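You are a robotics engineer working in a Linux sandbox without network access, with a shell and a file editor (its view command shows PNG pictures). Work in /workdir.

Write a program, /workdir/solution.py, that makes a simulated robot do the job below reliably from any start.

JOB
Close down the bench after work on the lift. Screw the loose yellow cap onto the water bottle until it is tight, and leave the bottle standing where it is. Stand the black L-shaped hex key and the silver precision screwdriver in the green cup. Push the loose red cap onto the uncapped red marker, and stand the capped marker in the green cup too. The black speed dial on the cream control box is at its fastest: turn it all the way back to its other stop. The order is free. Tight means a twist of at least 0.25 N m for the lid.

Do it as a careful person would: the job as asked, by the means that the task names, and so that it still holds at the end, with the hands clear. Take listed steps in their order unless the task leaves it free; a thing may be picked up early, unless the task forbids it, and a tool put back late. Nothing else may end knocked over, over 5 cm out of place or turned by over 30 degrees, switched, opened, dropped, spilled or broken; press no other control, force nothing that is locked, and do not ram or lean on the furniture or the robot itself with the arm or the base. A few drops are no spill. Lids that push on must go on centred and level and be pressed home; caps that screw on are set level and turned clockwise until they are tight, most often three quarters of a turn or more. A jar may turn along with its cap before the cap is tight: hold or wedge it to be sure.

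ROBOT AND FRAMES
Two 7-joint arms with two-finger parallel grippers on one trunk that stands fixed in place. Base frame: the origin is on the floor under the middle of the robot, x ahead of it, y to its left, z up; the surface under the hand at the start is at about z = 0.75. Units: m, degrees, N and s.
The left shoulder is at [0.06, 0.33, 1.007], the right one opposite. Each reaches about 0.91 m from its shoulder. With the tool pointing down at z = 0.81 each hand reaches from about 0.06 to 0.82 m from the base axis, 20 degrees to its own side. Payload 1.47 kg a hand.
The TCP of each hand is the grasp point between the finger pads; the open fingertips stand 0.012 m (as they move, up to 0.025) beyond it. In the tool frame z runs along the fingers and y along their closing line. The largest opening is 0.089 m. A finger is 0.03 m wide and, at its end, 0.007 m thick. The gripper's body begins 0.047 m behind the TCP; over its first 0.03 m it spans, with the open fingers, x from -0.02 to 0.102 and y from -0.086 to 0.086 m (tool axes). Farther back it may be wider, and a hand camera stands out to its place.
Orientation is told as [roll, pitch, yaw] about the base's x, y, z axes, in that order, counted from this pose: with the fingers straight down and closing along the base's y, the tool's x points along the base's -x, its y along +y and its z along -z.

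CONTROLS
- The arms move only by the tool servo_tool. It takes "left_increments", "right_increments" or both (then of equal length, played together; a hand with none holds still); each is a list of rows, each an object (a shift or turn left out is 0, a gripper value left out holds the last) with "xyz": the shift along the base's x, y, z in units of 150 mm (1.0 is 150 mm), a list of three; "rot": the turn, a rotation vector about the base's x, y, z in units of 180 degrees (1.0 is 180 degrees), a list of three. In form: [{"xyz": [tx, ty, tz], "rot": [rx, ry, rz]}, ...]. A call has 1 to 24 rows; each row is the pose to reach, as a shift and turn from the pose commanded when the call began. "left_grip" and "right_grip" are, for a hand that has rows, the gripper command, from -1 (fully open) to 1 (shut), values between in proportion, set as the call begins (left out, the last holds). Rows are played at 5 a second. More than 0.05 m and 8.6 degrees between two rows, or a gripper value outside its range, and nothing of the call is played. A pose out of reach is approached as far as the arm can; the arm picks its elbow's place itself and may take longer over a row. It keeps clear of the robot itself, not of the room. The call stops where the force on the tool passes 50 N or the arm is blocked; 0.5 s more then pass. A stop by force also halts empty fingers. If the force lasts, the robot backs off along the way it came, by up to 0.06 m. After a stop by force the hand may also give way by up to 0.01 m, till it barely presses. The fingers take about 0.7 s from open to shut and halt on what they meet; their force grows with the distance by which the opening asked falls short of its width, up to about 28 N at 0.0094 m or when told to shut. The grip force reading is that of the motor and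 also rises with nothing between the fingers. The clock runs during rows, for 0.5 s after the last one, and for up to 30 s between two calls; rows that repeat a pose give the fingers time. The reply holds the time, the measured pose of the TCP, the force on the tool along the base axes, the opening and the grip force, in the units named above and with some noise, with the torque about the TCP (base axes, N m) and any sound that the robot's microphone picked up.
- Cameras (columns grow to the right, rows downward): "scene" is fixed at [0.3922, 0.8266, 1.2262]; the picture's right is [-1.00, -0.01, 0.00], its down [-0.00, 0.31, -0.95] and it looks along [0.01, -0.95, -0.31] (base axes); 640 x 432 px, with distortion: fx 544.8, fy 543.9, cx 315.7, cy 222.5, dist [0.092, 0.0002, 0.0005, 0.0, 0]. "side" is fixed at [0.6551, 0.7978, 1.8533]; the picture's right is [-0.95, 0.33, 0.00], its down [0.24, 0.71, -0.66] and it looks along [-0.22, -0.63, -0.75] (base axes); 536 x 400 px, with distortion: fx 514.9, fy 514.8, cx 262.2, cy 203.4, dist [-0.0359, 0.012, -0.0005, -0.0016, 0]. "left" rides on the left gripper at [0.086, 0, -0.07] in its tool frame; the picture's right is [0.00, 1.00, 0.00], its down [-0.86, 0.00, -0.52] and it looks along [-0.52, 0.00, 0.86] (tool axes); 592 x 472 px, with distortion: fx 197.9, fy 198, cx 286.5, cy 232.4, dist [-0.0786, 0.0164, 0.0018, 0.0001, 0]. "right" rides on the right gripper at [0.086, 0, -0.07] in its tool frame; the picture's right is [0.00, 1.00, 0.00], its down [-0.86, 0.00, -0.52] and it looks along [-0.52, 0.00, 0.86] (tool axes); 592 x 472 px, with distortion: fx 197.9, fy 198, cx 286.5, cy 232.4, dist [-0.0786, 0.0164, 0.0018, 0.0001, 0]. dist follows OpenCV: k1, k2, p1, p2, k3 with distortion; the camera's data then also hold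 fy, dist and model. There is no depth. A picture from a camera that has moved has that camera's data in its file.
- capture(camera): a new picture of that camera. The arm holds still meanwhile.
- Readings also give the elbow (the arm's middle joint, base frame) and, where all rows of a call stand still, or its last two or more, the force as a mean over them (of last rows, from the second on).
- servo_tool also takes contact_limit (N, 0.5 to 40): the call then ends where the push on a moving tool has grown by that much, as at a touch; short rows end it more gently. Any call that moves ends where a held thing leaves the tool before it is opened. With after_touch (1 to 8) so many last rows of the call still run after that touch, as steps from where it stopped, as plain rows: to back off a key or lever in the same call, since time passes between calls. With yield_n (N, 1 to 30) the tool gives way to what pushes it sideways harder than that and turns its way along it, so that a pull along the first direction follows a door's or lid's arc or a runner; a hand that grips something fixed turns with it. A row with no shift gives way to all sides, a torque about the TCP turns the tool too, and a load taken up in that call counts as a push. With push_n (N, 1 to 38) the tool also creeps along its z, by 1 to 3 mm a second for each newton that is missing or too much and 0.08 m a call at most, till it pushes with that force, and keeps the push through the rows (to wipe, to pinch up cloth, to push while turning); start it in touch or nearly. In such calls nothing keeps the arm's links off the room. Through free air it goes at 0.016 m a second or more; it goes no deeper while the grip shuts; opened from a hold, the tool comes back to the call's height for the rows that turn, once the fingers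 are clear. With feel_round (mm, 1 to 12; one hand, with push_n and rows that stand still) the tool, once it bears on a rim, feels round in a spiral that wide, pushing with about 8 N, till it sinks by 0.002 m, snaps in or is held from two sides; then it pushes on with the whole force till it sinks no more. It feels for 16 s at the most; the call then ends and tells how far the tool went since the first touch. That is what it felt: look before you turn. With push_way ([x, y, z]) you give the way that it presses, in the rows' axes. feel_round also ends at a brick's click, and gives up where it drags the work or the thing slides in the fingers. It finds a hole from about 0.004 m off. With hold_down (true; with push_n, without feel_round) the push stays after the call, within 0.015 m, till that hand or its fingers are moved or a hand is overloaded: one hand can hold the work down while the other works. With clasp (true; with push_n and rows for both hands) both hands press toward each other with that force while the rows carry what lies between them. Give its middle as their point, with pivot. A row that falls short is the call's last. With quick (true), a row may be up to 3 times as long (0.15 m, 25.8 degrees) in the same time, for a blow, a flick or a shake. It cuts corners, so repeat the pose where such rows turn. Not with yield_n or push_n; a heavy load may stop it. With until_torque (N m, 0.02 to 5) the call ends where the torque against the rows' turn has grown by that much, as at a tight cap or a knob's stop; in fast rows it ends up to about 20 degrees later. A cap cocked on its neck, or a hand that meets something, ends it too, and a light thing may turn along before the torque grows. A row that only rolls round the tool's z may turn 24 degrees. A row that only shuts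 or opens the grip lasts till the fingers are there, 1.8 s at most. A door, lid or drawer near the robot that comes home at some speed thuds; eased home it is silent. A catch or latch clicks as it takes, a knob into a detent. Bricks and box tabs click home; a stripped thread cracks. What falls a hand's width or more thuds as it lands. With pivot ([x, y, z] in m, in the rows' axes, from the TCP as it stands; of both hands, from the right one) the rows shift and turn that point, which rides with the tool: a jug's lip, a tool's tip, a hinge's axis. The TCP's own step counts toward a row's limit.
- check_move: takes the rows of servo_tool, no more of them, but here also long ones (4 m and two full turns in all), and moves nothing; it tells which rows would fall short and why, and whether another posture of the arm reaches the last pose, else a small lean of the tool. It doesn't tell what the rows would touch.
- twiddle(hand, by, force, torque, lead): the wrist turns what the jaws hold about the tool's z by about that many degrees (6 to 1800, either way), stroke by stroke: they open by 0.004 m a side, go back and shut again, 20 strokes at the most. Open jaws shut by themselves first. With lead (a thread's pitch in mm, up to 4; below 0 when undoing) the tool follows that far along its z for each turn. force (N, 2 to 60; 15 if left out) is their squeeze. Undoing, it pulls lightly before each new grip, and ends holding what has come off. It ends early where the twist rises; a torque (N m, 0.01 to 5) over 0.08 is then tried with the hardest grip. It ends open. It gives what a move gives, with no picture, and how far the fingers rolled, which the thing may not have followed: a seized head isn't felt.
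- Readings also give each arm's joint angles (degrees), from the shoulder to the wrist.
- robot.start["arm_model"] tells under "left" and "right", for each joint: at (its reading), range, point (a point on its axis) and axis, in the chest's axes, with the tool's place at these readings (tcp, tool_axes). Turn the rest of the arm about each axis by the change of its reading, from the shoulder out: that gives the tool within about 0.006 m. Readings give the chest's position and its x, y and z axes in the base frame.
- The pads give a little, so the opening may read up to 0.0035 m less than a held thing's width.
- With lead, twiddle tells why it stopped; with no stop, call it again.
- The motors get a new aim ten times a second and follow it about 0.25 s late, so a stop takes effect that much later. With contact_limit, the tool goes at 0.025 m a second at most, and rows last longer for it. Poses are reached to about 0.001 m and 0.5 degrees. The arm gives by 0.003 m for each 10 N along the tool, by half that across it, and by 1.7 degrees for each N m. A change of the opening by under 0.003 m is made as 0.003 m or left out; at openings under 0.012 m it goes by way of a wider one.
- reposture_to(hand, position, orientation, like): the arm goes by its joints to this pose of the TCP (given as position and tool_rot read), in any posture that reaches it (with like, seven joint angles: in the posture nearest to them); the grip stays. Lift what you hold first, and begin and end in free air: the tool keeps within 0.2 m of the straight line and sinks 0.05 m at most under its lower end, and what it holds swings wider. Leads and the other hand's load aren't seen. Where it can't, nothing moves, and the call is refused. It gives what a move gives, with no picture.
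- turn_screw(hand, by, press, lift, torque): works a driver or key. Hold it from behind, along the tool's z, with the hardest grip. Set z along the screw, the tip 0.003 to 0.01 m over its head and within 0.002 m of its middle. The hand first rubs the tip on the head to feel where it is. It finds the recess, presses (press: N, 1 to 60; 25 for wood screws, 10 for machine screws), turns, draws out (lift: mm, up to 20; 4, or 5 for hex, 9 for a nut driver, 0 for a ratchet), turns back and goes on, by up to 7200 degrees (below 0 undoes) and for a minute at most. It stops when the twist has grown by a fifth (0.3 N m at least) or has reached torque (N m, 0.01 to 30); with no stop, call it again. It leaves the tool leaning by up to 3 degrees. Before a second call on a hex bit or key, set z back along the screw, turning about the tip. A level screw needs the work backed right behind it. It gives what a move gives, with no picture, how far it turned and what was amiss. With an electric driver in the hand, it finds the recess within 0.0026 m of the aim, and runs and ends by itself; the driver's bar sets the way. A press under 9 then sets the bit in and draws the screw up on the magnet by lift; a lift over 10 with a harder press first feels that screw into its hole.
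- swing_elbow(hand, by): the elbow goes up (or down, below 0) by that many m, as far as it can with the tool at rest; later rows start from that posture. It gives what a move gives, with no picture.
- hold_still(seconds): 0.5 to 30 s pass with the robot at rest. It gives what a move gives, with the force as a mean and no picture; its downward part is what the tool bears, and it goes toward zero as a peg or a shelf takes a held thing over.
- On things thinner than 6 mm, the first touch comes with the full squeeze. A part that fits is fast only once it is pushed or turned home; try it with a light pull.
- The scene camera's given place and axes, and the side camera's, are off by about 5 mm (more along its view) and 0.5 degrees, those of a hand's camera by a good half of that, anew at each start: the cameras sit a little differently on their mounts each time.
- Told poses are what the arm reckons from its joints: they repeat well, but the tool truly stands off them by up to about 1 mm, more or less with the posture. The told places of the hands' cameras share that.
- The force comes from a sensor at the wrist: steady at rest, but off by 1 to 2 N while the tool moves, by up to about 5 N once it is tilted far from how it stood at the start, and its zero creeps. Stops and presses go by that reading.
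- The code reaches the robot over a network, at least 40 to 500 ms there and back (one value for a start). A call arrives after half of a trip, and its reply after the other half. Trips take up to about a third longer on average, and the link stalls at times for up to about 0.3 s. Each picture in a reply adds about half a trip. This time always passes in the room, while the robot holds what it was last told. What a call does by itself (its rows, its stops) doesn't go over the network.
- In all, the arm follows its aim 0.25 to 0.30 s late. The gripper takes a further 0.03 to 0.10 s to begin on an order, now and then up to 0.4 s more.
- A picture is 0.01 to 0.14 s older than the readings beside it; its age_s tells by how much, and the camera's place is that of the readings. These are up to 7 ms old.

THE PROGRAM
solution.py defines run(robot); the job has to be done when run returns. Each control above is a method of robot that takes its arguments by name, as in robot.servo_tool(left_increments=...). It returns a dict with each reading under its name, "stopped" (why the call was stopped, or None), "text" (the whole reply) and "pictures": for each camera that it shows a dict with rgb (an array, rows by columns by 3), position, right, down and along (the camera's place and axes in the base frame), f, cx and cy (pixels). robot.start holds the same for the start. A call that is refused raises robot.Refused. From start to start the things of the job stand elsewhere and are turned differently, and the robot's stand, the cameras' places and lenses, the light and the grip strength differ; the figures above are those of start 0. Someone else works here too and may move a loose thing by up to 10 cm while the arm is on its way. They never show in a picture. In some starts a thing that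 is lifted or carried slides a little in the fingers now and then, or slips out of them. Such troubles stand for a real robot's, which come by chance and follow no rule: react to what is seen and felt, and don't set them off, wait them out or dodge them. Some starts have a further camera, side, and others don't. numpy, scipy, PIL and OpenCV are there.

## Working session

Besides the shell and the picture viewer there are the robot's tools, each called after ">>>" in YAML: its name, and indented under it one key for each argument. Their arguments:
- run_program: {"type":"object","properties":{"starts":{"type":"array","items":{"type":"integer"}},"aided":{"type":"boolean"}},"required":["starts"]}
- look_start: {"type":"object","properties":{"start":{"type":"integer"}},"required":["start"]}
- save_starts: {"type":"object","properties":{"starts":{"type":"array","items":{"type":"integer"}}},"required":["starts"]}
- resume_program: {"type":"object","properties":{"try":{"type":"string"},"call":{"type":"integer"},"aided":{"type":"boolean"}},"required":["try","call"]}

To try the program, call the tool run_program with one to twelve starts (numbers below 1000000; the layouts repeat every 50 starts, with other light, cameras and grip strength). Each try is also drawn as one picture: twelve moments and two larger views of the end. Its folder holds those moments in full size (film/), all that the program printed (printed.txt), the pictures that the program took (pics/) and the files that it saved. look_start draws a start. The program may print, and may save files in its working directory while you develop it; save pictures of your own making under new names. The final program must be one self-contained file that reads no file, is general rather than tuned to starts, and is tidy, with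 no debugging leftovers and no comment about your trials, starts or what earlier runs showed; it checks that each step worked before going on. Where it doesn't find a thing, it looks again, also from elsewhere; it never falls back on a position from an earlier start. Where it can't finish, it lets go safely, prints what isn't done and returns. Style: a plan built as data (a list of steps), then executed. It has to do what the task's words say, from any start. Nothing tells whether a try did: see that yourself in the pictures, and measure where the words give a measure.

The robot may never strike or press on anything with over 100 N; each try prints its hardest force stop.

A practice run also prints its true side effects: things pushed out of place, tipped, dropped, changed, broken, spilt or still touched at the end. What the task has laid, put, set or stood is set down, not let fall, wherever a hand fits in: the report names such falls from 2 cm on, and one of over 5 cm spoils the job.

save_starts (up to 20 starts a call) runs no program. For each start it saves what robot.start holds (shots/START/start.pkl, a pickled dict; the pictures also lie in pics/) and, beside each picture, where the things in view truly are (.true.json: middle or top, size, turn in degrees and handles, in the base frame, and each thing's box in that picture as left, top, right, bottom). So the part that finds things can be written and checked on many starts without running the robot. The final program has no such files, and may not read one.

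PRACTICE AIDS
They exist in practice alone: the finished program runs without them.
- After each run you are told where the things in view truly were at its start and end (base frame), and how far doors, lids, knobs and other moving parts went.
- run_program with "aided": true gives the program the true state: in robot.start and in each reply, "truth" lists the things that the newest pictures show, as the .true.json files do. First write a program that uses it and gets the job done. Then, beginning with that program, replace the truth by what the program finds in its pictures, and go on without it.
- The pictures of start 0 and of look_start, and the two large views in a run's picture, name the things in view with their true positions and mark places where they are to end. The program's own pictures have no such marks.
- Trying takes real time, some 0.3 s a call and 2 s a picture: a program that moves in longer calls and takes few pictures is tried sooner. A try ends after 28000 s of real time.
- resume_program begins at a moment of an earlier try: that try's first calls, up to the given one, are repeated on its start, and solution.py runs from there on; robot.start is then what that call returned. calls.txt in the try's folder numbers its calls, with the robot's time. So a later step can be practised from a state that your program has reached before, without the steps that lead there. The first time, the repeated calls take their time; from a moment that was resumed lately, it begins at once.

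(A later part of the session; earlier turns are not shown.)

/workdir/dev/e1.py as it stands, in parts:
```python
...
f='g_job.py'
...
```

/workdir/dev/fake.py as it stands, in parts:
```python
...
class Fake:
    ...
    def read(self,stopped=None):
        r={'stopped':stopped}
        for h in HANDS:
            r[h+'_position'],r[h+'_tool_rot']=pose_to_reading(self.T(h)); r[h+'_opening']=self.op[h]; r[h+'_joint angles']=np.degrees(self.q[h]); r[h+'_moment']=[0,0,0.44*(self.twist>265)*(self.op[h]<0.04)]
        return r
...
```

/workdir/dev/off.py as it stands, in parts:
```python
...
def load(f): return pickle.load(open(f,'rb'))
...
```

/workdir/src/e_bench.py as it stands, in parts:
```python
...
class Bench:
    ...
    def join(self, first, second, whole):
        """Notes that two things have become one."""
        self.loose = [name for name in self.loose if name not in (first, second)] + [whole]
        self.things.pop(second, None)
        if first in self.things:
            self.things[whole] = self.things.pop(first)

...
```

View /workdir/runs/048_start171/film.png

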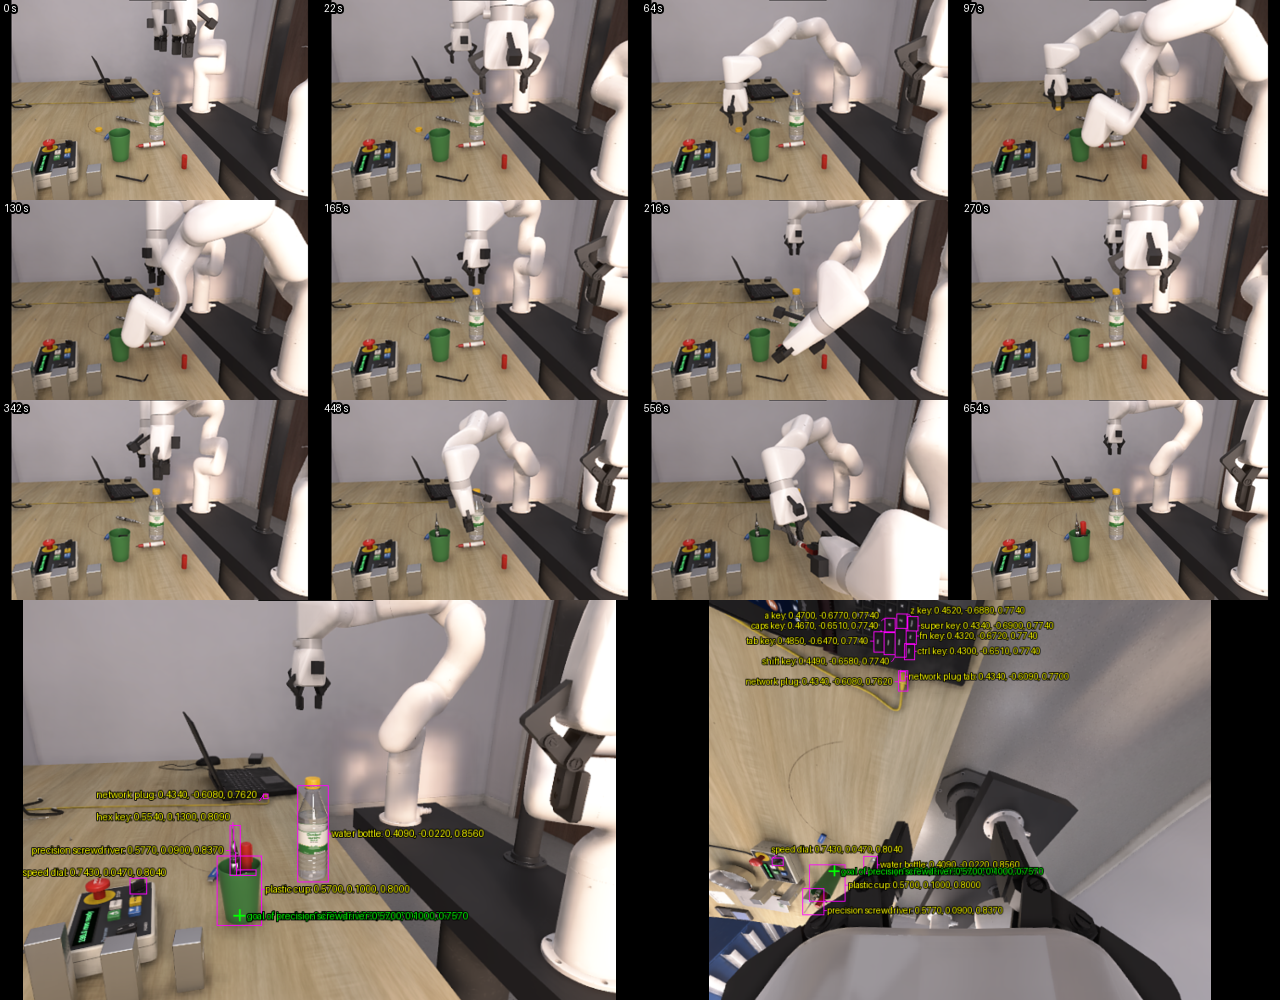

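```bash
cd /workdir; W=190 dev/L 048_start171 "aim_over_cup" 70 | head -70; ls runs/048_start171/pics | wc -l; ls runs/048_start171 | head -30
```

```text
101  233  aim_over_cup left
105  242  NO ROUTE right 0
105  242  load key match 0.94 at [554,123,930] err [-0.1,-0.4,0.5] tilt 4/87 grip [-20.7,-0.3,14.7] [0.7,0.01,0.72]
105  242  refit cup at [570,101,800] err [0,0.8,0] tilt 0/0
109  253  . l 14 rows {cl: 2.0} -> [569.9,99.9,850] op 6.3 F [-0.4,-0.1,0.6] M [0.01,-0.04,-0.04] ST14 the force  []
112  257  check_in_cup key left
116  265  refit cup at [569,99,800] err [-1,-0.6,0] tilt 0/0
116  265  in cup key sure 0.21 at [579,118,799] err [24.5,-13.1,-10.2] tilt 7/83
116  265  survey
155  342 clear_round_cup
155  342  let_go
155  342 stand_in_cup screwdriver
155  342  take screwdriver
159  367  close_in right screwdriver
160  367  refit screwdriver at [498,-218,758] err [-1.1,1.1,-0.5] dyaw -0.5
163  372  refit screwdriver at [499,-218,758] err [-0.3,0.7,-0.5] dyaw -0.4
166  378  . r 1 rows {right_grip: 1.0} -> [477.4,-199.3,782.2] op 15.9 F [0.4,0,-0.1] M [-0.01,0.04,-0.05] 
167  380  aim_over_cup right
177  401  load screwdriver match 0.58 at [600,97,966] err [1.4,0.4,2.1] tilt 8/82 grip [76.2,-1.1,88.1] [-0.8,0.01,-0.6]
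177  401  refit cup at [571,101,800] err [0.5,1,0] tilt 0/0
181  413  . r 14 rows {cl: 2.0} -> [568.4,94.2,869.2] op 15.9 F [0.8,0,0.5] M [0.02,0.05,-0.01] ST13 the forc  []
184  417  check_in_cup screwdriver right
191  434  refit cup at [570,100,800] err [0,0.1,0] tilt 0/0
191  434  in cup screwdriver sure 0.81 at [577,91,840] err [0.4,0.9,2.6] tilt 3/90
191  434  in cup key sure 0.19 at [579,120,801] err [25.1,-10,-8.3] tilt 5/83
191  434 cap_marker
191  434  take marker
191  434  take marker
194  448  close_in right marker
195  448  refit marker at [450,50,759] err [0.6,-0.2,0] dyaw 0.0
198  453  refit marker at [449,50,759] err [0.5,0.2,0] dyaw 0.2
201  459  . r 1 rows {right_grip: 1.0} -> [458.5,49.9,780.2] op 17.8 F [0.7,0.2,0.2] M [-0.02,0.1,0] 
203  462  lifted inward [460,107,849]
203  462  set_down right
208  475  . r 17 rows {cl: 3.0} -> [506,-322.4,780.1] op 17.8 F [0.6,0.4,1.1] M [-0.04,0.1,0.01] ST16 the forc  []
211  478  refit marker at [501,-315,759] err [0.4,-0.8,0] dyaw 0.1
214  488  close_in right marker
215  488  refit marker at [502,-315,759] err [0.5,-1.3,0] dyaw 0.2
218  493  refit marker at [502,-315,759] err [0.6,-1.2,0] dyaw 0.2
221  499  . r 1 rows {right_grip: 1.0} -> [490.9,-297.8,778.5] op 17.8 F [0.6,0.4,0.5] M [-0.05,0.08,-0.01] 
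222  501  take cap
225  511  close_in left cap
226  511  refit cap at [371,211,773] err [0.9,-0.4,0] tilt 0/0
229  516  refit cap at [370,210,773] err [0.3,-1,0] tilt 0/0
232  522  . l 1 rows {left_grip: 1.0} -> [370.3,210,798] op 18.1 F [-0.2,-0.5,0.4] M [0.08,-0.03,0] 
234  525  lifted inward [439,225,868]
244  552  load marker match 0.82 at [460,224,859] err [-0.3,1.8,0.6] dyaw -77.2 grip [-39,-0.1,14.5] [0.99,0,0.11]
244  552  load cap match 0.79 at [447,330,891] err [-0.3,-1.2,0.9] dyaw 167.7 grip [0,-0.2,48.1] [-0.02,0,-1]
244  552  cap in marker frame [-0.3,0.5,147.6] [-0.031,0.031,0.999]
247  555  cap in marker frame [0.2,-0.4,125.1] [-0.005,0.003,1]
248  557  push_cap right left
248  557  gap 36.3
249  561  . l 21 rows {cl: 4.0} -> [447.5,311.9,885.1] op 18.1 F [0.3,-0.1,0.2] M [0.04,0.02,-0.06] ST14 the force  []
249  561  gap 16.9
249  561  gap 16.9
252  563  load marker match 0.83 at [461,222,858] err [0.1,2.3,1.1] dyaw -77.2 grip [-38.5,-0,14] [0.99,-0,0.11]
252  563  load cap match 0.85 at [448,313,885] err [0,0.6,1] dyaw 168.7 grip [0.5,-0.2,47.7] [-0.03,0.01,-1]
252  563  cap in marker frame [0.9,-0.1,131.1] [-0.002,0,1]
255  565  cap in marker frame [0.1,0.5,124.9] [-0.002,0,1]
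256  567  push_cap right left
256  567  gap 36.1
257  572  gap -0.6
257  572  gap -0.6
258  575  . l 10 rows {push_n: 22,push_way: [0.13,-0.95,-0.27]} -> [455.5,282,873.5] op 18.1 F [-1.7,20.3,1.9] M [0.16,0.06,-0.2] None snap []
259  577  . l 6 rows {push_n: 4,push_way: [0.13,-0.95,-0.27]} -> [451.9,289.7,877.4] op 18.1 F [-0.6,7.1,0.3] M [0.31,0.05,-0.11] 
259  577  keep_capped_marker right left
261  577  load marker match 0.76 at [463,218,857] err [0.4,2.1,0.9] dyaw -77.2 grip [-38.2,0.2,15.4] [1,-0.01,0.08]
261  577  load cap match 0.61 at [457,266,871] err [-0.5,-0.9,0.5] dyaw 170.6 grip [-0.3,-0.2,48] [-0,0.01,-1]
263  584 stand_in_cup capped marker
263  584  aim_over_cup left
138
calls.txt
clutter.pkl
film
film.png
log.txt
o000.jpg
o004.jpg
o008.jpg
o011.jpg
o014.jpg
o019.jpg
o022.jpg
o032.jpg
o034.jpg
o040.jpg
o041.jpg
o043.jpg
o044.jpg
o046.jpg
o047.jpg
o051.jpg
o052.jpg
o055.jpg
o056.jpg
o077.jpg
o085.jpg
o092.jpg
o095.jpg
o105.jpg
o110.jpg
```

```bash
cd /workdir; cat dev/t8.py; cat dev/L; cat dev/debug.py
```

```text
exec(open('dev/off.py').read())
r=sys.argv[1]; ims=[]
for n in sys.argv[2:]:
    im=cv2.imread(f'runs/{r}/o{int(n):03d}.jpg'); im=cv2.resize(im,(592,472),interpolation=cv2.INTER_AREA); cv2.putText(im,n,(5,20),0,0.7,(0,0,255),2); ims.append(im)
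sheet(ims,3)
#!/bin/bash
# dev/L rundir [from-pattern] [n]
grep -v "clutter\|  found\|\. check\|repost . None" runs/$1/log.txt | sed 's/stopped in row \([0-9]*\) ([a-z]* hand): /ST\1 /; s/None  \[\]$//; s/\.0\([],]\)/\1/g; s/, /,/g; s/'"'"'//g; s/contact_limit/cl/; s/   */  /g' | cut -c1-${W:-150} | awk -v p="${2:-.}" '$0~p{f=1} f' | head -${3:-70}


# ================================================================ DEV ONLY
import pickle as _pk, time as _time, functools as _ft, traceback as _tb
_D = dict(n=0, truth={}, job=None, depth=0, t0=_time.time(), ncall=0, pend=[])
_TN = {'cup': 'plastic cup', 'bottle': 'water bottle', 'closed bottle': 'water bottle', 'box': 'speed dial', 'lid': 'lid',
       'marker': 'permanent marker', 'capped marker': 'permanent marker', 'cap': 'marker cap',
       'screwdriver': 'precision screwdriver', 'key': 'hex key'}
_log = open('log.txt', 'w')
def _p(*a):
    j = _D['job']; t = j.rig.state.get('t', 0) if j else 0
    print('%3d %5.0f' % (_D['ncall'], t), ' ' * _D['depth'] + ' '.join(str(x) for x in a), file=_log, flush=True)
def _r(v, k=1000, d=1): return np.round(np.asarray(v, float) * k, d).tolist()
def _centre(name, T):
    if name == 'box': return at(T, (0, -0.0027, 0.054))
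    if name == 'capped marker': return at(T, (0, 0, 0.059))
    if name == 'screwdriver': return at(T, (0, 0, 0.0865))
    if name in ('bottle', 'closed bottle'): return at(T, (0, 0, 0.1065))
    return at(T, SHAPES[name].middle)
def _err(name, T):
    t = _D['truth'].get(_TN[name])
    if T is None: return 'None (true %s)' % (t and t['centre'])
    s = 'at %s' % _r(_centre(name, T), 1000, 0)
    if t:
        s += ' err %s' % _r(_centre(name, T) - t['centre'])
        if name == 'box': s += ' head %.1f dialyaw %s' % (bearing(T[:3, 0]), t.get('now'))
        elif SHAPES[name].has_heading(T) and abs(T[2, 2]) < 0.3:
            s += ' dyaw %.1f' % ((bearing(T[:3, 2]) - t['yaw'] - {'key': 180, 'screwdriver': 0}.get(name, 90) + 180) % 360 - 180)
        else: s += ' tilt %.0f/%s' % (np.degrees(np.arccos(min(1, abs(T[2, 2])))), t.get('tilt'))
    return s
def _flush():
    j = _D['job']
    for n, view in _D['pend']:
        im = cv2.resize(view.rgb.astype(np.uint8)[..., ::-1], None, fx=2, fy=2, interpolation=cv2.INTER_CUBIC)
        for name, T in j.poses().items():
            for piece in pieces_of(name, T):
                if view.depth(piece).min() > 0.01:
                    h = cv2.convexHull(np.round(np.clip(view.project(piece) * 2 + 0.5, -4000, 4000) * 16).astype(np.int32))
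                    cv2.polylines(im, [h], True, (255, 0, 255), 1, cv2.LINE_AA, 4)
        cv2.imwrite('o%03d.jpg' % n, im, [cv2.IMWRITE_JPEG_QUALITY, 85])
    _D['pend'] = []
_call = Rig.call
def _call2(self, name, **k):
    if name != 'capture' and _D['job'] and _D['pend']: _flush()
    before = {h: self.pose(h) for h in HANDS}
    _D['ncall'] += 1
    try: r = _call(self, name, **k)
    except Trouble as e:
        _p('  . REFUSED', e, k.get('hand') and (np.degrees(self.joints(k['hand'])).round().tolist(), np.round(k['like']).tolist(), _r(self.pose(k['hand'])[:3, 3], 1000, 0), _r(k['position'], 1000, 0))); raise
    for t in r.get('truth', []) if name == 'capture' else []: _D['truth'][t['name']] = t
    if name == 'servo_tool':
        h = 'left' if 'left_increments' in k else 'right'
        opts = {a: b for a, b in k.items() if 'increments' not in a}
        for a in r:
            if 'leant' in a: _p('LEANT', a)
        if r['stopped'] or r.get('heard') or 'out of reach' in r['text'] or set(opts) - {'contact_limit', h + '_grip'} or opts.get(h + '_grip') == 1:
            _p('  .', h[0], len(k[h + '_increments']), 'rows', {a: np.round(b, 2).tolist() for a, b in opts.items()}, '->', _r(self.pose(h)[:3, 3]), 'op', _r(self.opening(h)),
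               'F', r[h + '_ft_force'], 'M', r[h + '_moment'], str(r['stopped'])[:40], r.get('heard', ''), [str(v)[:110] for a, v in r.items() if 'out of reach' in a])
    if name == 'check_move' and any('fall short' in a for a in r): _p('  . check', r['text'][:130])
    if name == 'reposture_to': _p('  . repost', k['hand'][0], r['stopped'], np.round(np.degrees(self.joints(k['hand'])) - k['like']).tolist())
    return r
Rig.call = _call2
def _wrap(cls, name, after=None, enter=True):
    f = getattr(cls, name)
    def w(s, *a, **k):
        _D['job'] = s
        if enter: _p(name, *[x for x in a if isinstance(x, (str, float))])
        _D['depth'] += enter
        try: r = f(s, *a, **k)
        except Trouble as e:
            if enter and not hasattr(e, 'told'): e.told = _p('TROUBLE', e)
            raise
        except Exception as e:
            if not hasattr(e, 'told'): e.told = _p('CRASH', _tb.format_exc()[-1200:])
            raise
        finally: _D['depth'] -= enter
        if after: after(s, r, *a)
        return r
    setattr(cls, name, w)
_stance = Bench.stance
def _stance2(s, hand, picture):
    r = _stance(s, hand, picture); n = picture['n'] = _D['ncall'] + (900 if _D['ncall'] == 0 and hand == 'right' else 0)
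    d = {k: v for k, v in s.__dict__.items() if k not in ('rig', 'first_pictures', 'first_stances', 'spots', 'earlier')}
    _pk.dump(dict(job=d, state={k: v for k, v in s.rig.state.items() if k not in ('pictures', 'text')}, stance=r, truth=dict(_D['truth'])), open('s%03d.pkl' % n, 'wb'))
    return r
Bench.stance = _stance2
_wrap(Bench, 'view', lambda s, v, h, p, *a: _D['pend'].append((p['n'], v)), False)
def _after_survey(s, r, *a):
    for n in s.loose: _p('  found', n, _err(n, s.poses().get(n)))
    _p('  clutter', len(s.clutter), 'top', np.round(s.top, 2).tolist()); _pk.dump(s.clutter, open('clutter.pkl', 'wb'))
_wrap(Bench, 'survey', _after_survey)
_wrap(Bench, 'refit', lambda s, r, n, *v: _p('refit', n, _err(n, r)), False)
_wrap(Job, 'refit_bottle', lambda s, r, v: _p('neck', _err('bottle', r)), False)
_wrap(Bench, 'refit_load', lambda s, r, h, *a: _p('load', s.held[h][0], 'match %.2f' % r, _err(s.held[h][0], s.carried(h)), 'grip', _r(s.held[h][1][:3, 3]), _r(s.held[h][1][:3, 2], 1, 2)), False)
_wrap(Bench, 'go', lambda s, r, h, g, *a: r is None and _p('NO ROUTE', h, len(g)), False)
_wrap(Job, 'read_dial', lambda s, r, h: _p('dial', r, s.dial), False)
_wrap(Job, 'find_in_cup', lambda s, r, n, *a: _p('in cup', n, 'sure %.2f' % r[0], _err(n, s.things['cup'] @ r[1])), False)
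_wrap(Job, 'cap_gap', lambda s, r, *a: _p('gap %.1f' % (1e3 * r)), False)
_wrap(Job, 'lid_on_neck', lambda s, r: _p('lid on neck', _err('lid', r)), False)
_wrap(Job, 'sits_well', lambda s, r, T: _p('sits', r, _r(T[:3, 3] - s.things['bottle'][:3, 3]), 'tilt %.1f' % np.degrees(np.arccos(min(1, T[2, 2])))), False)
_wrap(Job, 'turn_lid', lambda s, r, h, a: _p('turned', r, round(s.lid_turn), 'twist %.2f' % (s.rig.moment(h)[2] - a)), False)
_wrap(Job, 'find_mouth', lambda s, r, n, h: _p('mouth', r, n, _r(s.things[n][:3, 2], 1, 2), _D['truth'].get(_TN[n])))
_hol = hollowness
def hollowness(*a):
    r = _hol(*a); _p('hollowness %.2f' % r); return r
_wrap(Job, 'look_at_cap', lambda s, r, *a: _p('cap in marker frame', _r((np.linalg.inv(r[0]) @ r[1])[:3, 3]), _r((np.linalg.inv(r[0]) @ r[1])[:3, 2], 1, 3)), False)
_wrap(Job, 'lift_inward', lambda s, r, h: r and _p('lifted inward', _r(s.rig.pose(h)[:3, 3], 1000, 0)), False)
for _n in ('get_clear', 'take', 'close_in', 'set_down', 'slide', 'close_bottle', 'hold_bottle', 'seat_lid', 'grip_lid', 'lift_lid', 'turn_dial', 'cap_marker', 'push_cap', 'keep_capped_marker',
           'stand_in_cup', 'clear_round_cup', 'aim_over_cup', 'check_in_cup', 'recover', 'let_go', 'withdraw'):
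    if hasattr(Job, _n): _wrap(Job, _n)
_run = run
def run(robot):
    try: _run(robot)
    except Exception:
        _p(_tb.format_exc()); print(_tb.format_exc()[-900:])
    _flush(); _p('END wall %.0f cpu %.0f' % (_time.time() - _D['t0'], _time.process_time()))
```

```bash
cd /workdir; ls runs/048_start171/o1[01]*.jpg runs/048_start171/o19*.jpg runs/048_start171/o28*.jpg; python - <<'E'
import cv2,numpy as np,glob
fs=sorted(glob.glob('runs/048_start171/pics/*.png'))
print([f.split('/')[-1] for f in fs])
E
```

```text
runs/048_start171/o105.jpg
runs/048_start171/o110.jpg
runs/048_start171/o116.jpg
runs/048_start171/o119.jpg
runs/048_start171/o191.jpg
runs/048_start171/o195.jpg
runs/048_start171/o198.jpg
runs/048_start171/o280.jpg
runs/048_start171/o288.jpg
['000_left.png', '000_right.png', '000_scene.png', '000_side.png', '005_left.png', '011_right.png', '015_left.png', '019_right.png', '026_right.png', '029_right.png', '043_left.png', '046_left.png', '054_right.png', '055_left.png', '057_right.png', '058_left.png', '060_right.png', '062_left.png', '067_right.png', '068_left.png', '071_left.png', '072_right.png', '098_right.png', '108_right.png', '117_left.png', '120_left.png', '132_left.png', '137_left.png', '144_left.png', '148_left.png', '151_right.png', '154_left.png', '161_right.png', '164_left.png', '168_right.png', '171_left.png', '174_right.png', '178_left.png', '181_right.png', '184_left.png', '188_right.png', '194_right.png', '197_right.png', '206_right.png', '212_left.png', '218_right.png', '228_right.png', '233_right.png', '236_right.png', '245_right.png', '250_right.png', '254_right.png', '257_right.png', '266_left.png', '269_left.png', '284_right.png', '285_left.png', '287_right.png', '288_left.png', '293_right.png', '294_left.png', '296_right.png', '297_left.png',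 '302_right.png', '303_left.png', '313_left.png', '317_right.png', '324_left.png', '332_left.png']
```

```bash
cd /workdir; python - <<'E'
import cv2,numpy as np,glob
ims=[]
for n in ['117_left','120_left','132_left','137_left','228_right','332_left']:
    im=cv2.imread(f'runs/048_start171/pics/{n}.png')
    hsv=cv2.cvtColor(im,cv2.COLOR_BGR2HSV)
    m=((hsv[...,0]>45)&(hsv[...,0]<85)&(hsv[...,1]>90)&(hsv[...,2]>30)).astype(np.uint8)
    k,lab,st,c=cv2.connectedComponentsWithStats(m)
    i=1+st[1:,4].argmax(); cx,cy=c[i].astype(int)
    p=cv2.copyMakeBorder(im,110,110,110,110,cv2.BORDER_CONSTANT)[cy:cy+220,cx:cx+220]
    p=cv2.resize(p,(440,440),interpolation=cv2.INTER_CUBIC); cv2.putText(p,n,(5,20),0,0.7,(0,0,255),2); ims.append(p)
cv2.imwrite('dev/m.png',np.vstack([np.hstack(ims[:3]),np.hstack(ims[3:])]))
E
```

```text
(no output)
```

View /workdir/dev/m.png

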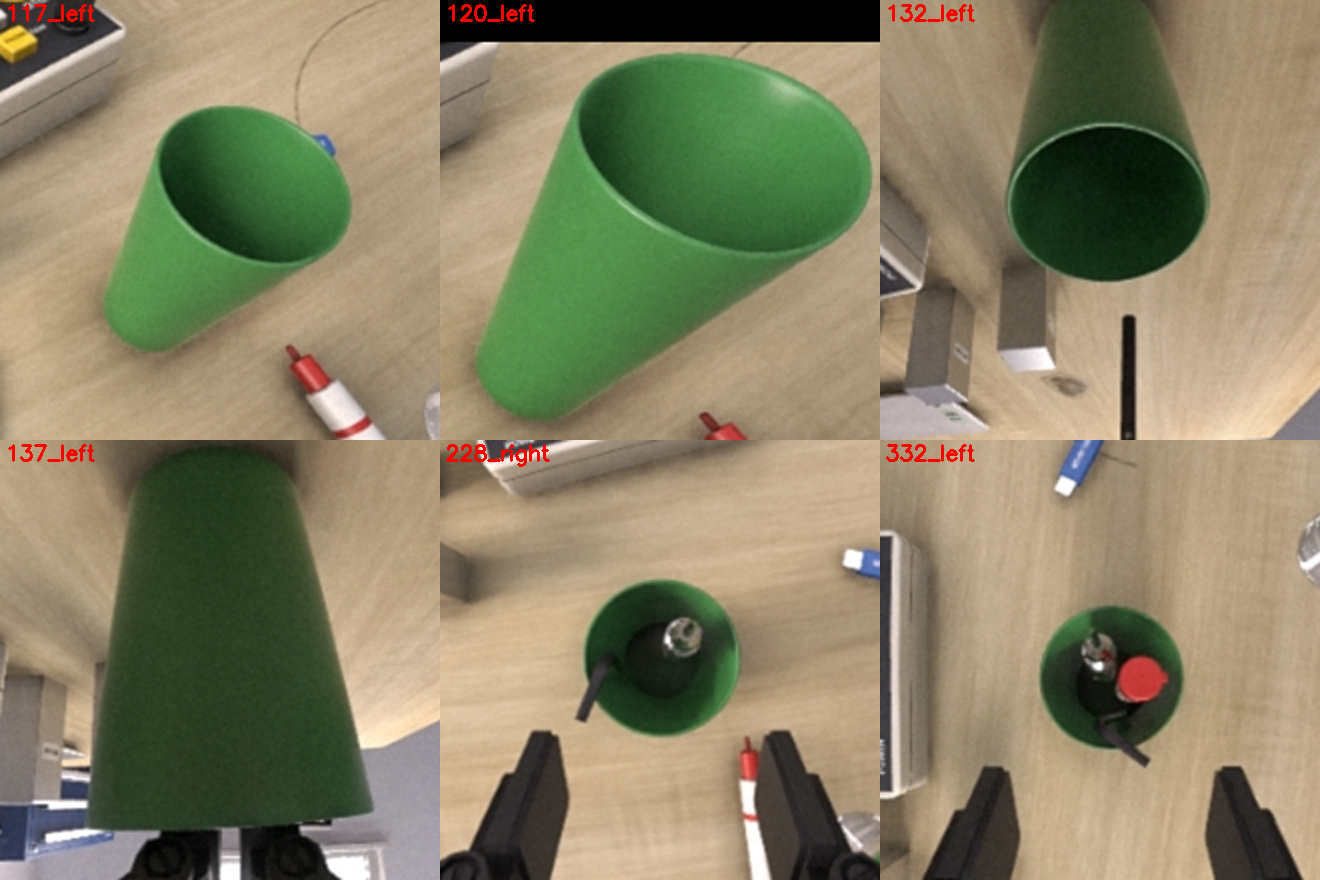

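```bash
cd /workdir; cat src/b_shapes.py; ls runs/048_start171/; grep -l "truly" runs/048_start171/* 2>/dev/null; cat dev/knocks.py
```

```text
# ---------------------------------------------------------------- what the things look like

@dataclass
class Part:
    """A convex piece of a thing: its colour cue, the points of its outline and spheres that fill it."""
    cue: str
    outline: np.ndarray
    spheres: np.ndarray


def drum(cue, low, high, radius, top_radius=None, place=np.eye(4), hollow=False):
    top_radius = radius if top_radius is None else top_radius
    circle = heading(np.arange(0.0, 360.0, 15.0 if radius < 0.02 else 7.5))
    rings = np.linspace((low, radius), (high, top_radius), 2 + int((high - low) / 0.005))
    wall = circle * rings[:, None, 1:] + Z * rings[:, None, :1]
    if hollow:
        spheres = np.pad(wall.reshape(-1, 3), ((0, 0), (0, 1)))
    elif radius < 0.01:
        inset = np.minimum(rings[:, 1] * 0.8, (high - low) / 2)
        spheres = np.pad(np.stack([np.clip(rings[:, 0], low + inset, high - inset), rings[:, 1]], 1), ((0, 0), (2, 0)))
    else:
        spheres = np.pad(np.concatenate([wall[:, ::2] * (k, k, 1) for k in (0.3, 0.65, 1.0)], 1).reshape(-1, 3),
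                         ((0, 0), (0, 1)))
    return Part(cue, apply(place, wall[[0, -1]].reshape(-1, 3)), moved_spheres(place, spheres))


def block(cue, xs, ys, zs):
    lattice = [np.linspace(a, b, 2 + int((b - a) / 0.007)) for a, b in (xs, ys, zs)]
    return Part(cue, np.array(list(itertools.product(xs, ys, zs))), np.array(list(itertools.product(*lattice, [0.0]))))


@dataclass
class Shape:
    """A thing in its own frame, z along its axis.

    Parts without a cue are solid but are not compared; where a clear or glossy part is, the picture tells nothing.
    """
    parts: list
    rests: list                 # the poses in which it can rest on the bench at the origin
    least_match: float = 0.5
    least_first_match: float = 0.0      # where it was not known to be
    round: bool = True
    telltale: object = None     # the pieces of it without which it is something else
    bands: tuple = ()           # the stretches of its axis on which it is dark all round

    def __post_init__(self):
        self.outline = np.concatenate([part.outline for part in self.parts])
        self.spheres = np.concatenate([part.spheres for part in self.parts])
        self.middle = (self.outline.min(0) + self.outline.max(0)) / 2
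        self.cues = sorted({part.cue for part in self.parts} - {"", "clear"})

    def has_heading(self, T):
        return not self.round or bool(abs(T[2, 2]) < 0.9)


def lying(radius, side=Y):
    return frame((0, 0, TABLE + radius), X, side)


UPRIGHT = pose((0, 0, TABLE))
CUP_HEIGHT, CUP_FLOOR, CUP_FOOT, CUP_RIM = 0.1, 0.003, 0.027, 0.0365
BOTTLE_RADIUS, BOTTLE_HEIGHT = 0.032, 0.213
LID_RADIUS, LID_HEIGHT, LID_LOOSE, LID_TIGHT = 0.016, 0.013, 0.2065, 0.2035
PEN_RADIUS, NECK_RADIUS, BARREL_END, NECK_END, MARKER_LENGTH, CAP_LENGTH = 0.009, 0.006, 0.089, 0.108, 0.118, 0.046
CAP_END = BARREL_END + CAP_LENGTH
KEY_LENGTH, KEY_ARM, KEY_RADIUS = 0.0925, 0.0335, 0.0028
DRIVER_LENGTH, DRIVER_RADIUS = 0.166, 0.0083
PANEL, KEY_TOP, DIAL_TOP, DIAL_WIDTH, DIAL_SWING = 0.045, 0.0535, 0.065, 0.007, 35.0

BARREL = [drum("red", 0.0, 0.009, PEN_RADIUS), drum("pale", 0.009, 0.059, PEN_RADIUS),
          drum("red", 0.059, 0.064, PEN_RADIUS), drum("pale", 0.064, BARREL_END, PEN_RADIUS)]
NIB = [drum("red", BARREL_END, NECK_END, NECK_RADIUS), drum("red", NECK_END, MARKER_LENGTH, 0.0018)]
BOTTLE = [drum("", 0.0, 0.135, BOTTLE_RADIUS), drum("", 0.135, 0.196, BOTTLE_RADIUS, 0.013),
          drum("label", 0.02, 0.145, BOTTLE_RADIUS - 0.002)]
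NECK = [drum("yellow", 0.1976, 0.2018, 0.0152), drum("clear", 0.2018, BOTTLE_HEIGHT, 0.0135)]
LID = [drum("yellow", 0.0, 0.0105, 0.0157), drum("yellow", 0.0105, LID_HEIGHT, 0.0157, 0.0138)]
DRIVER = [drum("steel", 0.0, 0.005, 0.0045, 0.008), drum("steel", 0.005, 0.0555, DRIVER_RADIUS),
          drum("steel", 0.0555, 0.0645, 0.0077), drum("steel", 0.0645, 0.1215, 0.0075, 0.0062),
          drum("steel", 0.1215, 0.1385, 0.0055, 0.0022), drum("steel", 0.1385, DRIVER_LENGTH, 0.0011)]
STOP_BUTTON = pose((0.0598, 0, 0))

SHAPES = {
    "cup": Shape([drum("green", 0.0, CUP_HEIGHT, CUP_FOOT, CUP_RIM, hollow=True)], [UPRIGHT], 0.5),
    "bottle": Shape(BOTTLE + NECK, [UPRIGHT], 0.22),
    "neck": Shape(NECK, [UPRIGHT], 0.45),
    "closed bottle": Shape(BOTTLE + [drum("yellow", 0.198, LID_TIGHT + LID_HEIGHT, LID_RADIUS)], [UPRIGHT], 0.4),
    "box": Shape([block("", (-0.02, 0.103), (-0.028, 0.148), (0.0, PANEL)),
                  block("", (-0.001, 0.027), (0.113, 0.128), (PANEL, 0.056)),
                  block("", (0.023, 0.041), (0.033, 0.051), (PANEL, KEY_TOP)),
                  block("yellow", (-0.0063, 0.0117), (0.033, 0.051), (PANEL, KEY_TOP)),
                  block("blue", (-0.0063, 0.0117), (0.0666, 0.0846), (PANEL, KEY_TOP)),
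                  block("green", (0.023, 0.041), (0.0666, 0.0846), (PANEL, KEY_TOP)),
                  drum("yellow", PANEL - 0.0005, PANEL, 0.0225, place=STOP_BUTTON),
                  drum("red", PANEL, 0.065, 0.0075, place=STOP_BUTTON),
                  drum("red", 0.065, 0.075, 0.0175, 0.016, place=STOP_BUTTON),
                  drum("", 0.075, 0.082, 0.016, 0.01, place=STOP_BUTTON)], [UPRIGHT], 0.35, round=False),
    "lid": Shape(LID, [UPRIGHT, lying(LID_RADIUS)], least_first_match=0.72),
    "lid in hand": Shape(LID + [drum("clear", LID_HEIGHT - 0.0005, LID_HEIGHT, 0.0138)], []),
    "cap": Shape([drum("red", 0.0, CAP_LENGTH, PEN_RADIUS)], [UPRIGHT, lying(PEN_RADIUS)]),
    "marker": Shape(BARREL + NIB, [lying(PEN_RADIUS)], 0.42),
    "capped marker": Shape(BARREL + [drum("red", BARREL_END, CAP_END, PEN_RADIUS),
                                     drum("clear", CAP_END - 0.0005, CAP_END, PEN_RADIUS)], [lying(PEN_RADIUS)], 0.42),
    "key": Shape([drum("steel", 0.003, KEY_LENGTH, KEY_RADIUS),
                  drum("steel", 0.003, KEY_ARM, KEY_RADIUS, place=turn(Y, 90.0))],
                 [lying(KEY_RADIUS), lying(KEY_RADIUS, -Y)], 0.55, round=False,
                 telltale=Shape([drum("clear", -0.005, KEY_LENGTH, 0.007),
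                                 drum("steel", 0.007, KEY_ARM, KEY_RADIUS, place=turn(Y, 90.0))], [])),
    "screwdriver": Shape(DRIVER, [lying(0.0085)], 0.54, bands=((0.0555, 0.0645), (0.1095, 0.1125), (0.1195, 0.1225)),
                         telltale=Shape([drum("pale", 0.002, 0.0555, 0.0075),
                                         drum("pale", 0.0645, 0.1215, 0.007, 0.006),
                                         drum("pale", 0.1215, 0.1385, 0.0055, 0.0022)], [])),
}
calls.txt
clutter.pkl
film
film.png
log.txt
o000.jpg
o004.jpg
o008.jpg
o011.jpg
o014.jpg
o019.jpg
o022.jpg
o032.jpg
o034.jpg
o040.jpg
o041.jpg
o043.jpg
o044.jpg
o046.jpg
o047.jpg
o051.jpg
o052.jpg
o055.jpg
o056.jpg
o077.jpg
o085.jpg
o092.jpg
o095.jpg
o105.jpg
o110.jpg
o116.jpg
o119.jpg
o122.jpg
o125.jpg
o131.jpg
o134.jpg
o137.jpg
o140.jpg
o143.jpg
o146.jpg
o149.jpg
o152.jpg
o155.jpg
o160.jpg
o163.jpg
o171.jpg
o177.jpg
o182.jpg
o191.jpg
o195.jpg
o198.jpg
o207.jpg
o211.jpg
o215.jpg
o218.jpg
o226.jpg
o229.jpg
o243.jpg
o244.jpg
o246.jpg
o247.jpg
o251.jpg
o252.jpg
o254.jpg
o255.jpg
o260.jpg
o261.jpg
o270.jpg
o274.jpg
o280.jpg
o288.jpg
o900.jpg
pics
printed.txt
s000.pkl
s004.pkl
s008.pkl
s011.pkl
s014.pkl
s019.pkl
s022.pkl
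s032.pkl
s034.pkl
s040.pkl
s041.pkl
s043.pkl
s044.pkl
s046.pkl
s047.pkl
s051.pkl
s052.pkl
s055.pkl
s056.pkl
s077.pkl
s085.pkl
s092.pkl
s095.pkl
s105.pkl
s110.pkl
s116.pkl
s119.pkl
s122.pkl
s125.pkl
s131.pkl
s134.pkl
s137.pkl
s140.pkl
s143.pkl
s146.pkl
s149.pkl
s152.pkl
s155.pkl
s160.pkl
s163.pkl
s171.pkl
s177.pkl
s182.pkl
s191.pkl
s195.pkl
s198.pkl
s207.pkl
s211.pkl
s215.pkl
s218.pkl
s226.pkl
s229.pkl
s243.pkl
s244.pkl
s246.pkl
s247.pkl
s251.pkl
s252.pkl
s254.pkl
s255.pkl
s260.pkl
s261.pkl
s270.pkl
s274.pkl
s280.pkl
s288.pkl
s900.pkl
solution.py
"""knocks.py prefixes : when the cup or the bottle truly moved in dev runs"""
import sys,glob,pickle,re,numpy as np
exec(''.join(open(f).read() for f in sorted(glob.glob('src/[a-z]_*.py'))))
tot=0
for pre in sys.argv[1:]:
  for d in sorted(glob.glob(f'runs/{pre}_*')):
    fs=[f for f in sorted(glob.glob(d+'/s*.pkl')) if not f.endswith('900.pkl')]
    if not fs: continue
    tot+=1; last={}; out=[]
    steps=[(int(l[:3]),l[9:].strip()) for l in open(d+'/log.txt') if re.match(r'\s*\d+ +\d+ +(take|aim_over|check_in|hold_b|seat_lid|turn_dial|push_cap|set_down|close_in)',l)]
    for f in fs:
        n=int(f[-7:-4]); th=pickle.load(open(f,'rb'))['truth']
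        for k in ('plastic cup','water bottle'):
            if k in th:
                c=np.array(th[k]['centre'])
                if k in last and np.linalg.norm(c-last[k])>0.0055: out.append('%s %d:%s after %s'%(k[-6:],n,np.round(1e3*(c-last[k])).astype(int).tolist(),[s for m,s in steps if m<n][-1:]))
                last[k]=c
    if out: print(d[5:],'; '.join(out))
print(tot,'runs')
```

```bash
cd /workdir; cat > dev/keyend.py <<'E'
import sys,glob,pickle,re,numpy as np
exec(''.join(open(f).read() for f in sorted(glob.glob('src/[a-z]_*.py'))))
rows=[]
for d in sorted(glob.glob('runs/0[34]*')):
    fs=[f for f in sorted(glob.glob(d+'/s*.pkl')) if not f.endswith('900.pkl')]
    if not fs: continue
    try: th=pickle.load(open(fs[-1],'rb'))['truth']
    except Exception as e: continue
    if 'hex key' in th and 'plastic cup' in th:
        k=np.array(th['hex key']['centre']); c=np.array(th['plastic cup']['centre'])
        rows.append((k[2],np.linalg.norm((k-c)[:2]),th['hex key'].get('tilt'),d))
rows.sort(reverse=True)
print(len(rows))
for r in rows[:14]: print('%.3f %.3f'%r[:2],r[2:])
print('...')
for r in rows[-14:]: print('%.3f %.3f'%r[:2],r[2:])
print(np.unique(np.round([r[0] for r in rows],3),return_counts=True))
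print(th['hex key'], th['precision screwdriver'], th['permanent marker'])
E
python dev/keyend.py
```

```text
121
0.833 0.009 (91, 'runs/031_start53')
0.809 0.034 (83, 'runs/048_start171')
0.802 0.019 (85, 'runs/038_start123')
0.802 0.019 (76, 'runs/033_start69')
0.802 0.016 (74, 'runs/034_start71')
0.802 0.016 (87, 'runs/038_start127')
0.802 0.016 (87, 'runs/037_start115')
0.802 0.016 (85, 'runs/036_start108')
0.802 0.012 (97, 'runs/035_start78')
0.802 0.011 (81, 'runs/036_start103')
0.802 0.010 (87, 'runs/036_start105')
0.802 0.008 (85, 'runs/037_start113')
0.802 0.008 (78, 'runs/030_start19')
0.802 0.008 (102, 'runs/031_start55')
...
0.797 0.007 (115, 'runs/030_start28')
0.797 0.006 (116, 'runs/035_start101')
0.797 0.005 (65, 'runs/047_start160')
0.797 0.005 (122, 'runs/035_start76')
0.797 0.005 (116, 'runs/035_start79')
0.797 0.004 (115, 'runs/040_start31')
0.797 0.003 (122, 'runs/047_start155')
0.796 0.006 (117, 'runs/046_start139')
0.796 0.005 (117, 'runs/030_start13')
0.796 0.005 (63, 'runs/048_start170')
0.796 0.005 (117, 'runs/038_start124')
0.796 0.004 (117, 'runs/030_start24')
0.762 0.014 (156, 'runs/045_start83')
0.752 0.243 (0, 'runs/037_start111')
(array([0.752, 0.762, 0.796, 0.797, 0.798, 0.799, 0.8  , 0.801, 0.802,
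       0.809, 0.833]), array([ 1,  1,  5, 13, 22, 12, 20, 31, 14,  1,  1]))
{'name': 'hex key', 'centre': [0.544, 0.234, 0.798], 'size': [0.095, 0.036, 0.005], 'yaw': -87.0, 'tilt': 67, 'foot_top_z': [0.753, 0.842], 'handles': [[0.528, 0.237, 0.806]]} {'name': 'precision screwdriver', 'centre': [0.539, 0.246, 0.838], 'size': [0.166, 0.018, 0.018], 'yaw': 114.0, 'tilt': 98, 'foot_top_z': [0.755, 0.922]} {'name': 'permanent marker', 'centre': [0.542, 0.202, 0.817], 'size': [0.018, 0.018, 0.118], 'yaw': 146.0, 'tilt': 5, 'foot_top_z': [0.758, 0.877]}
```

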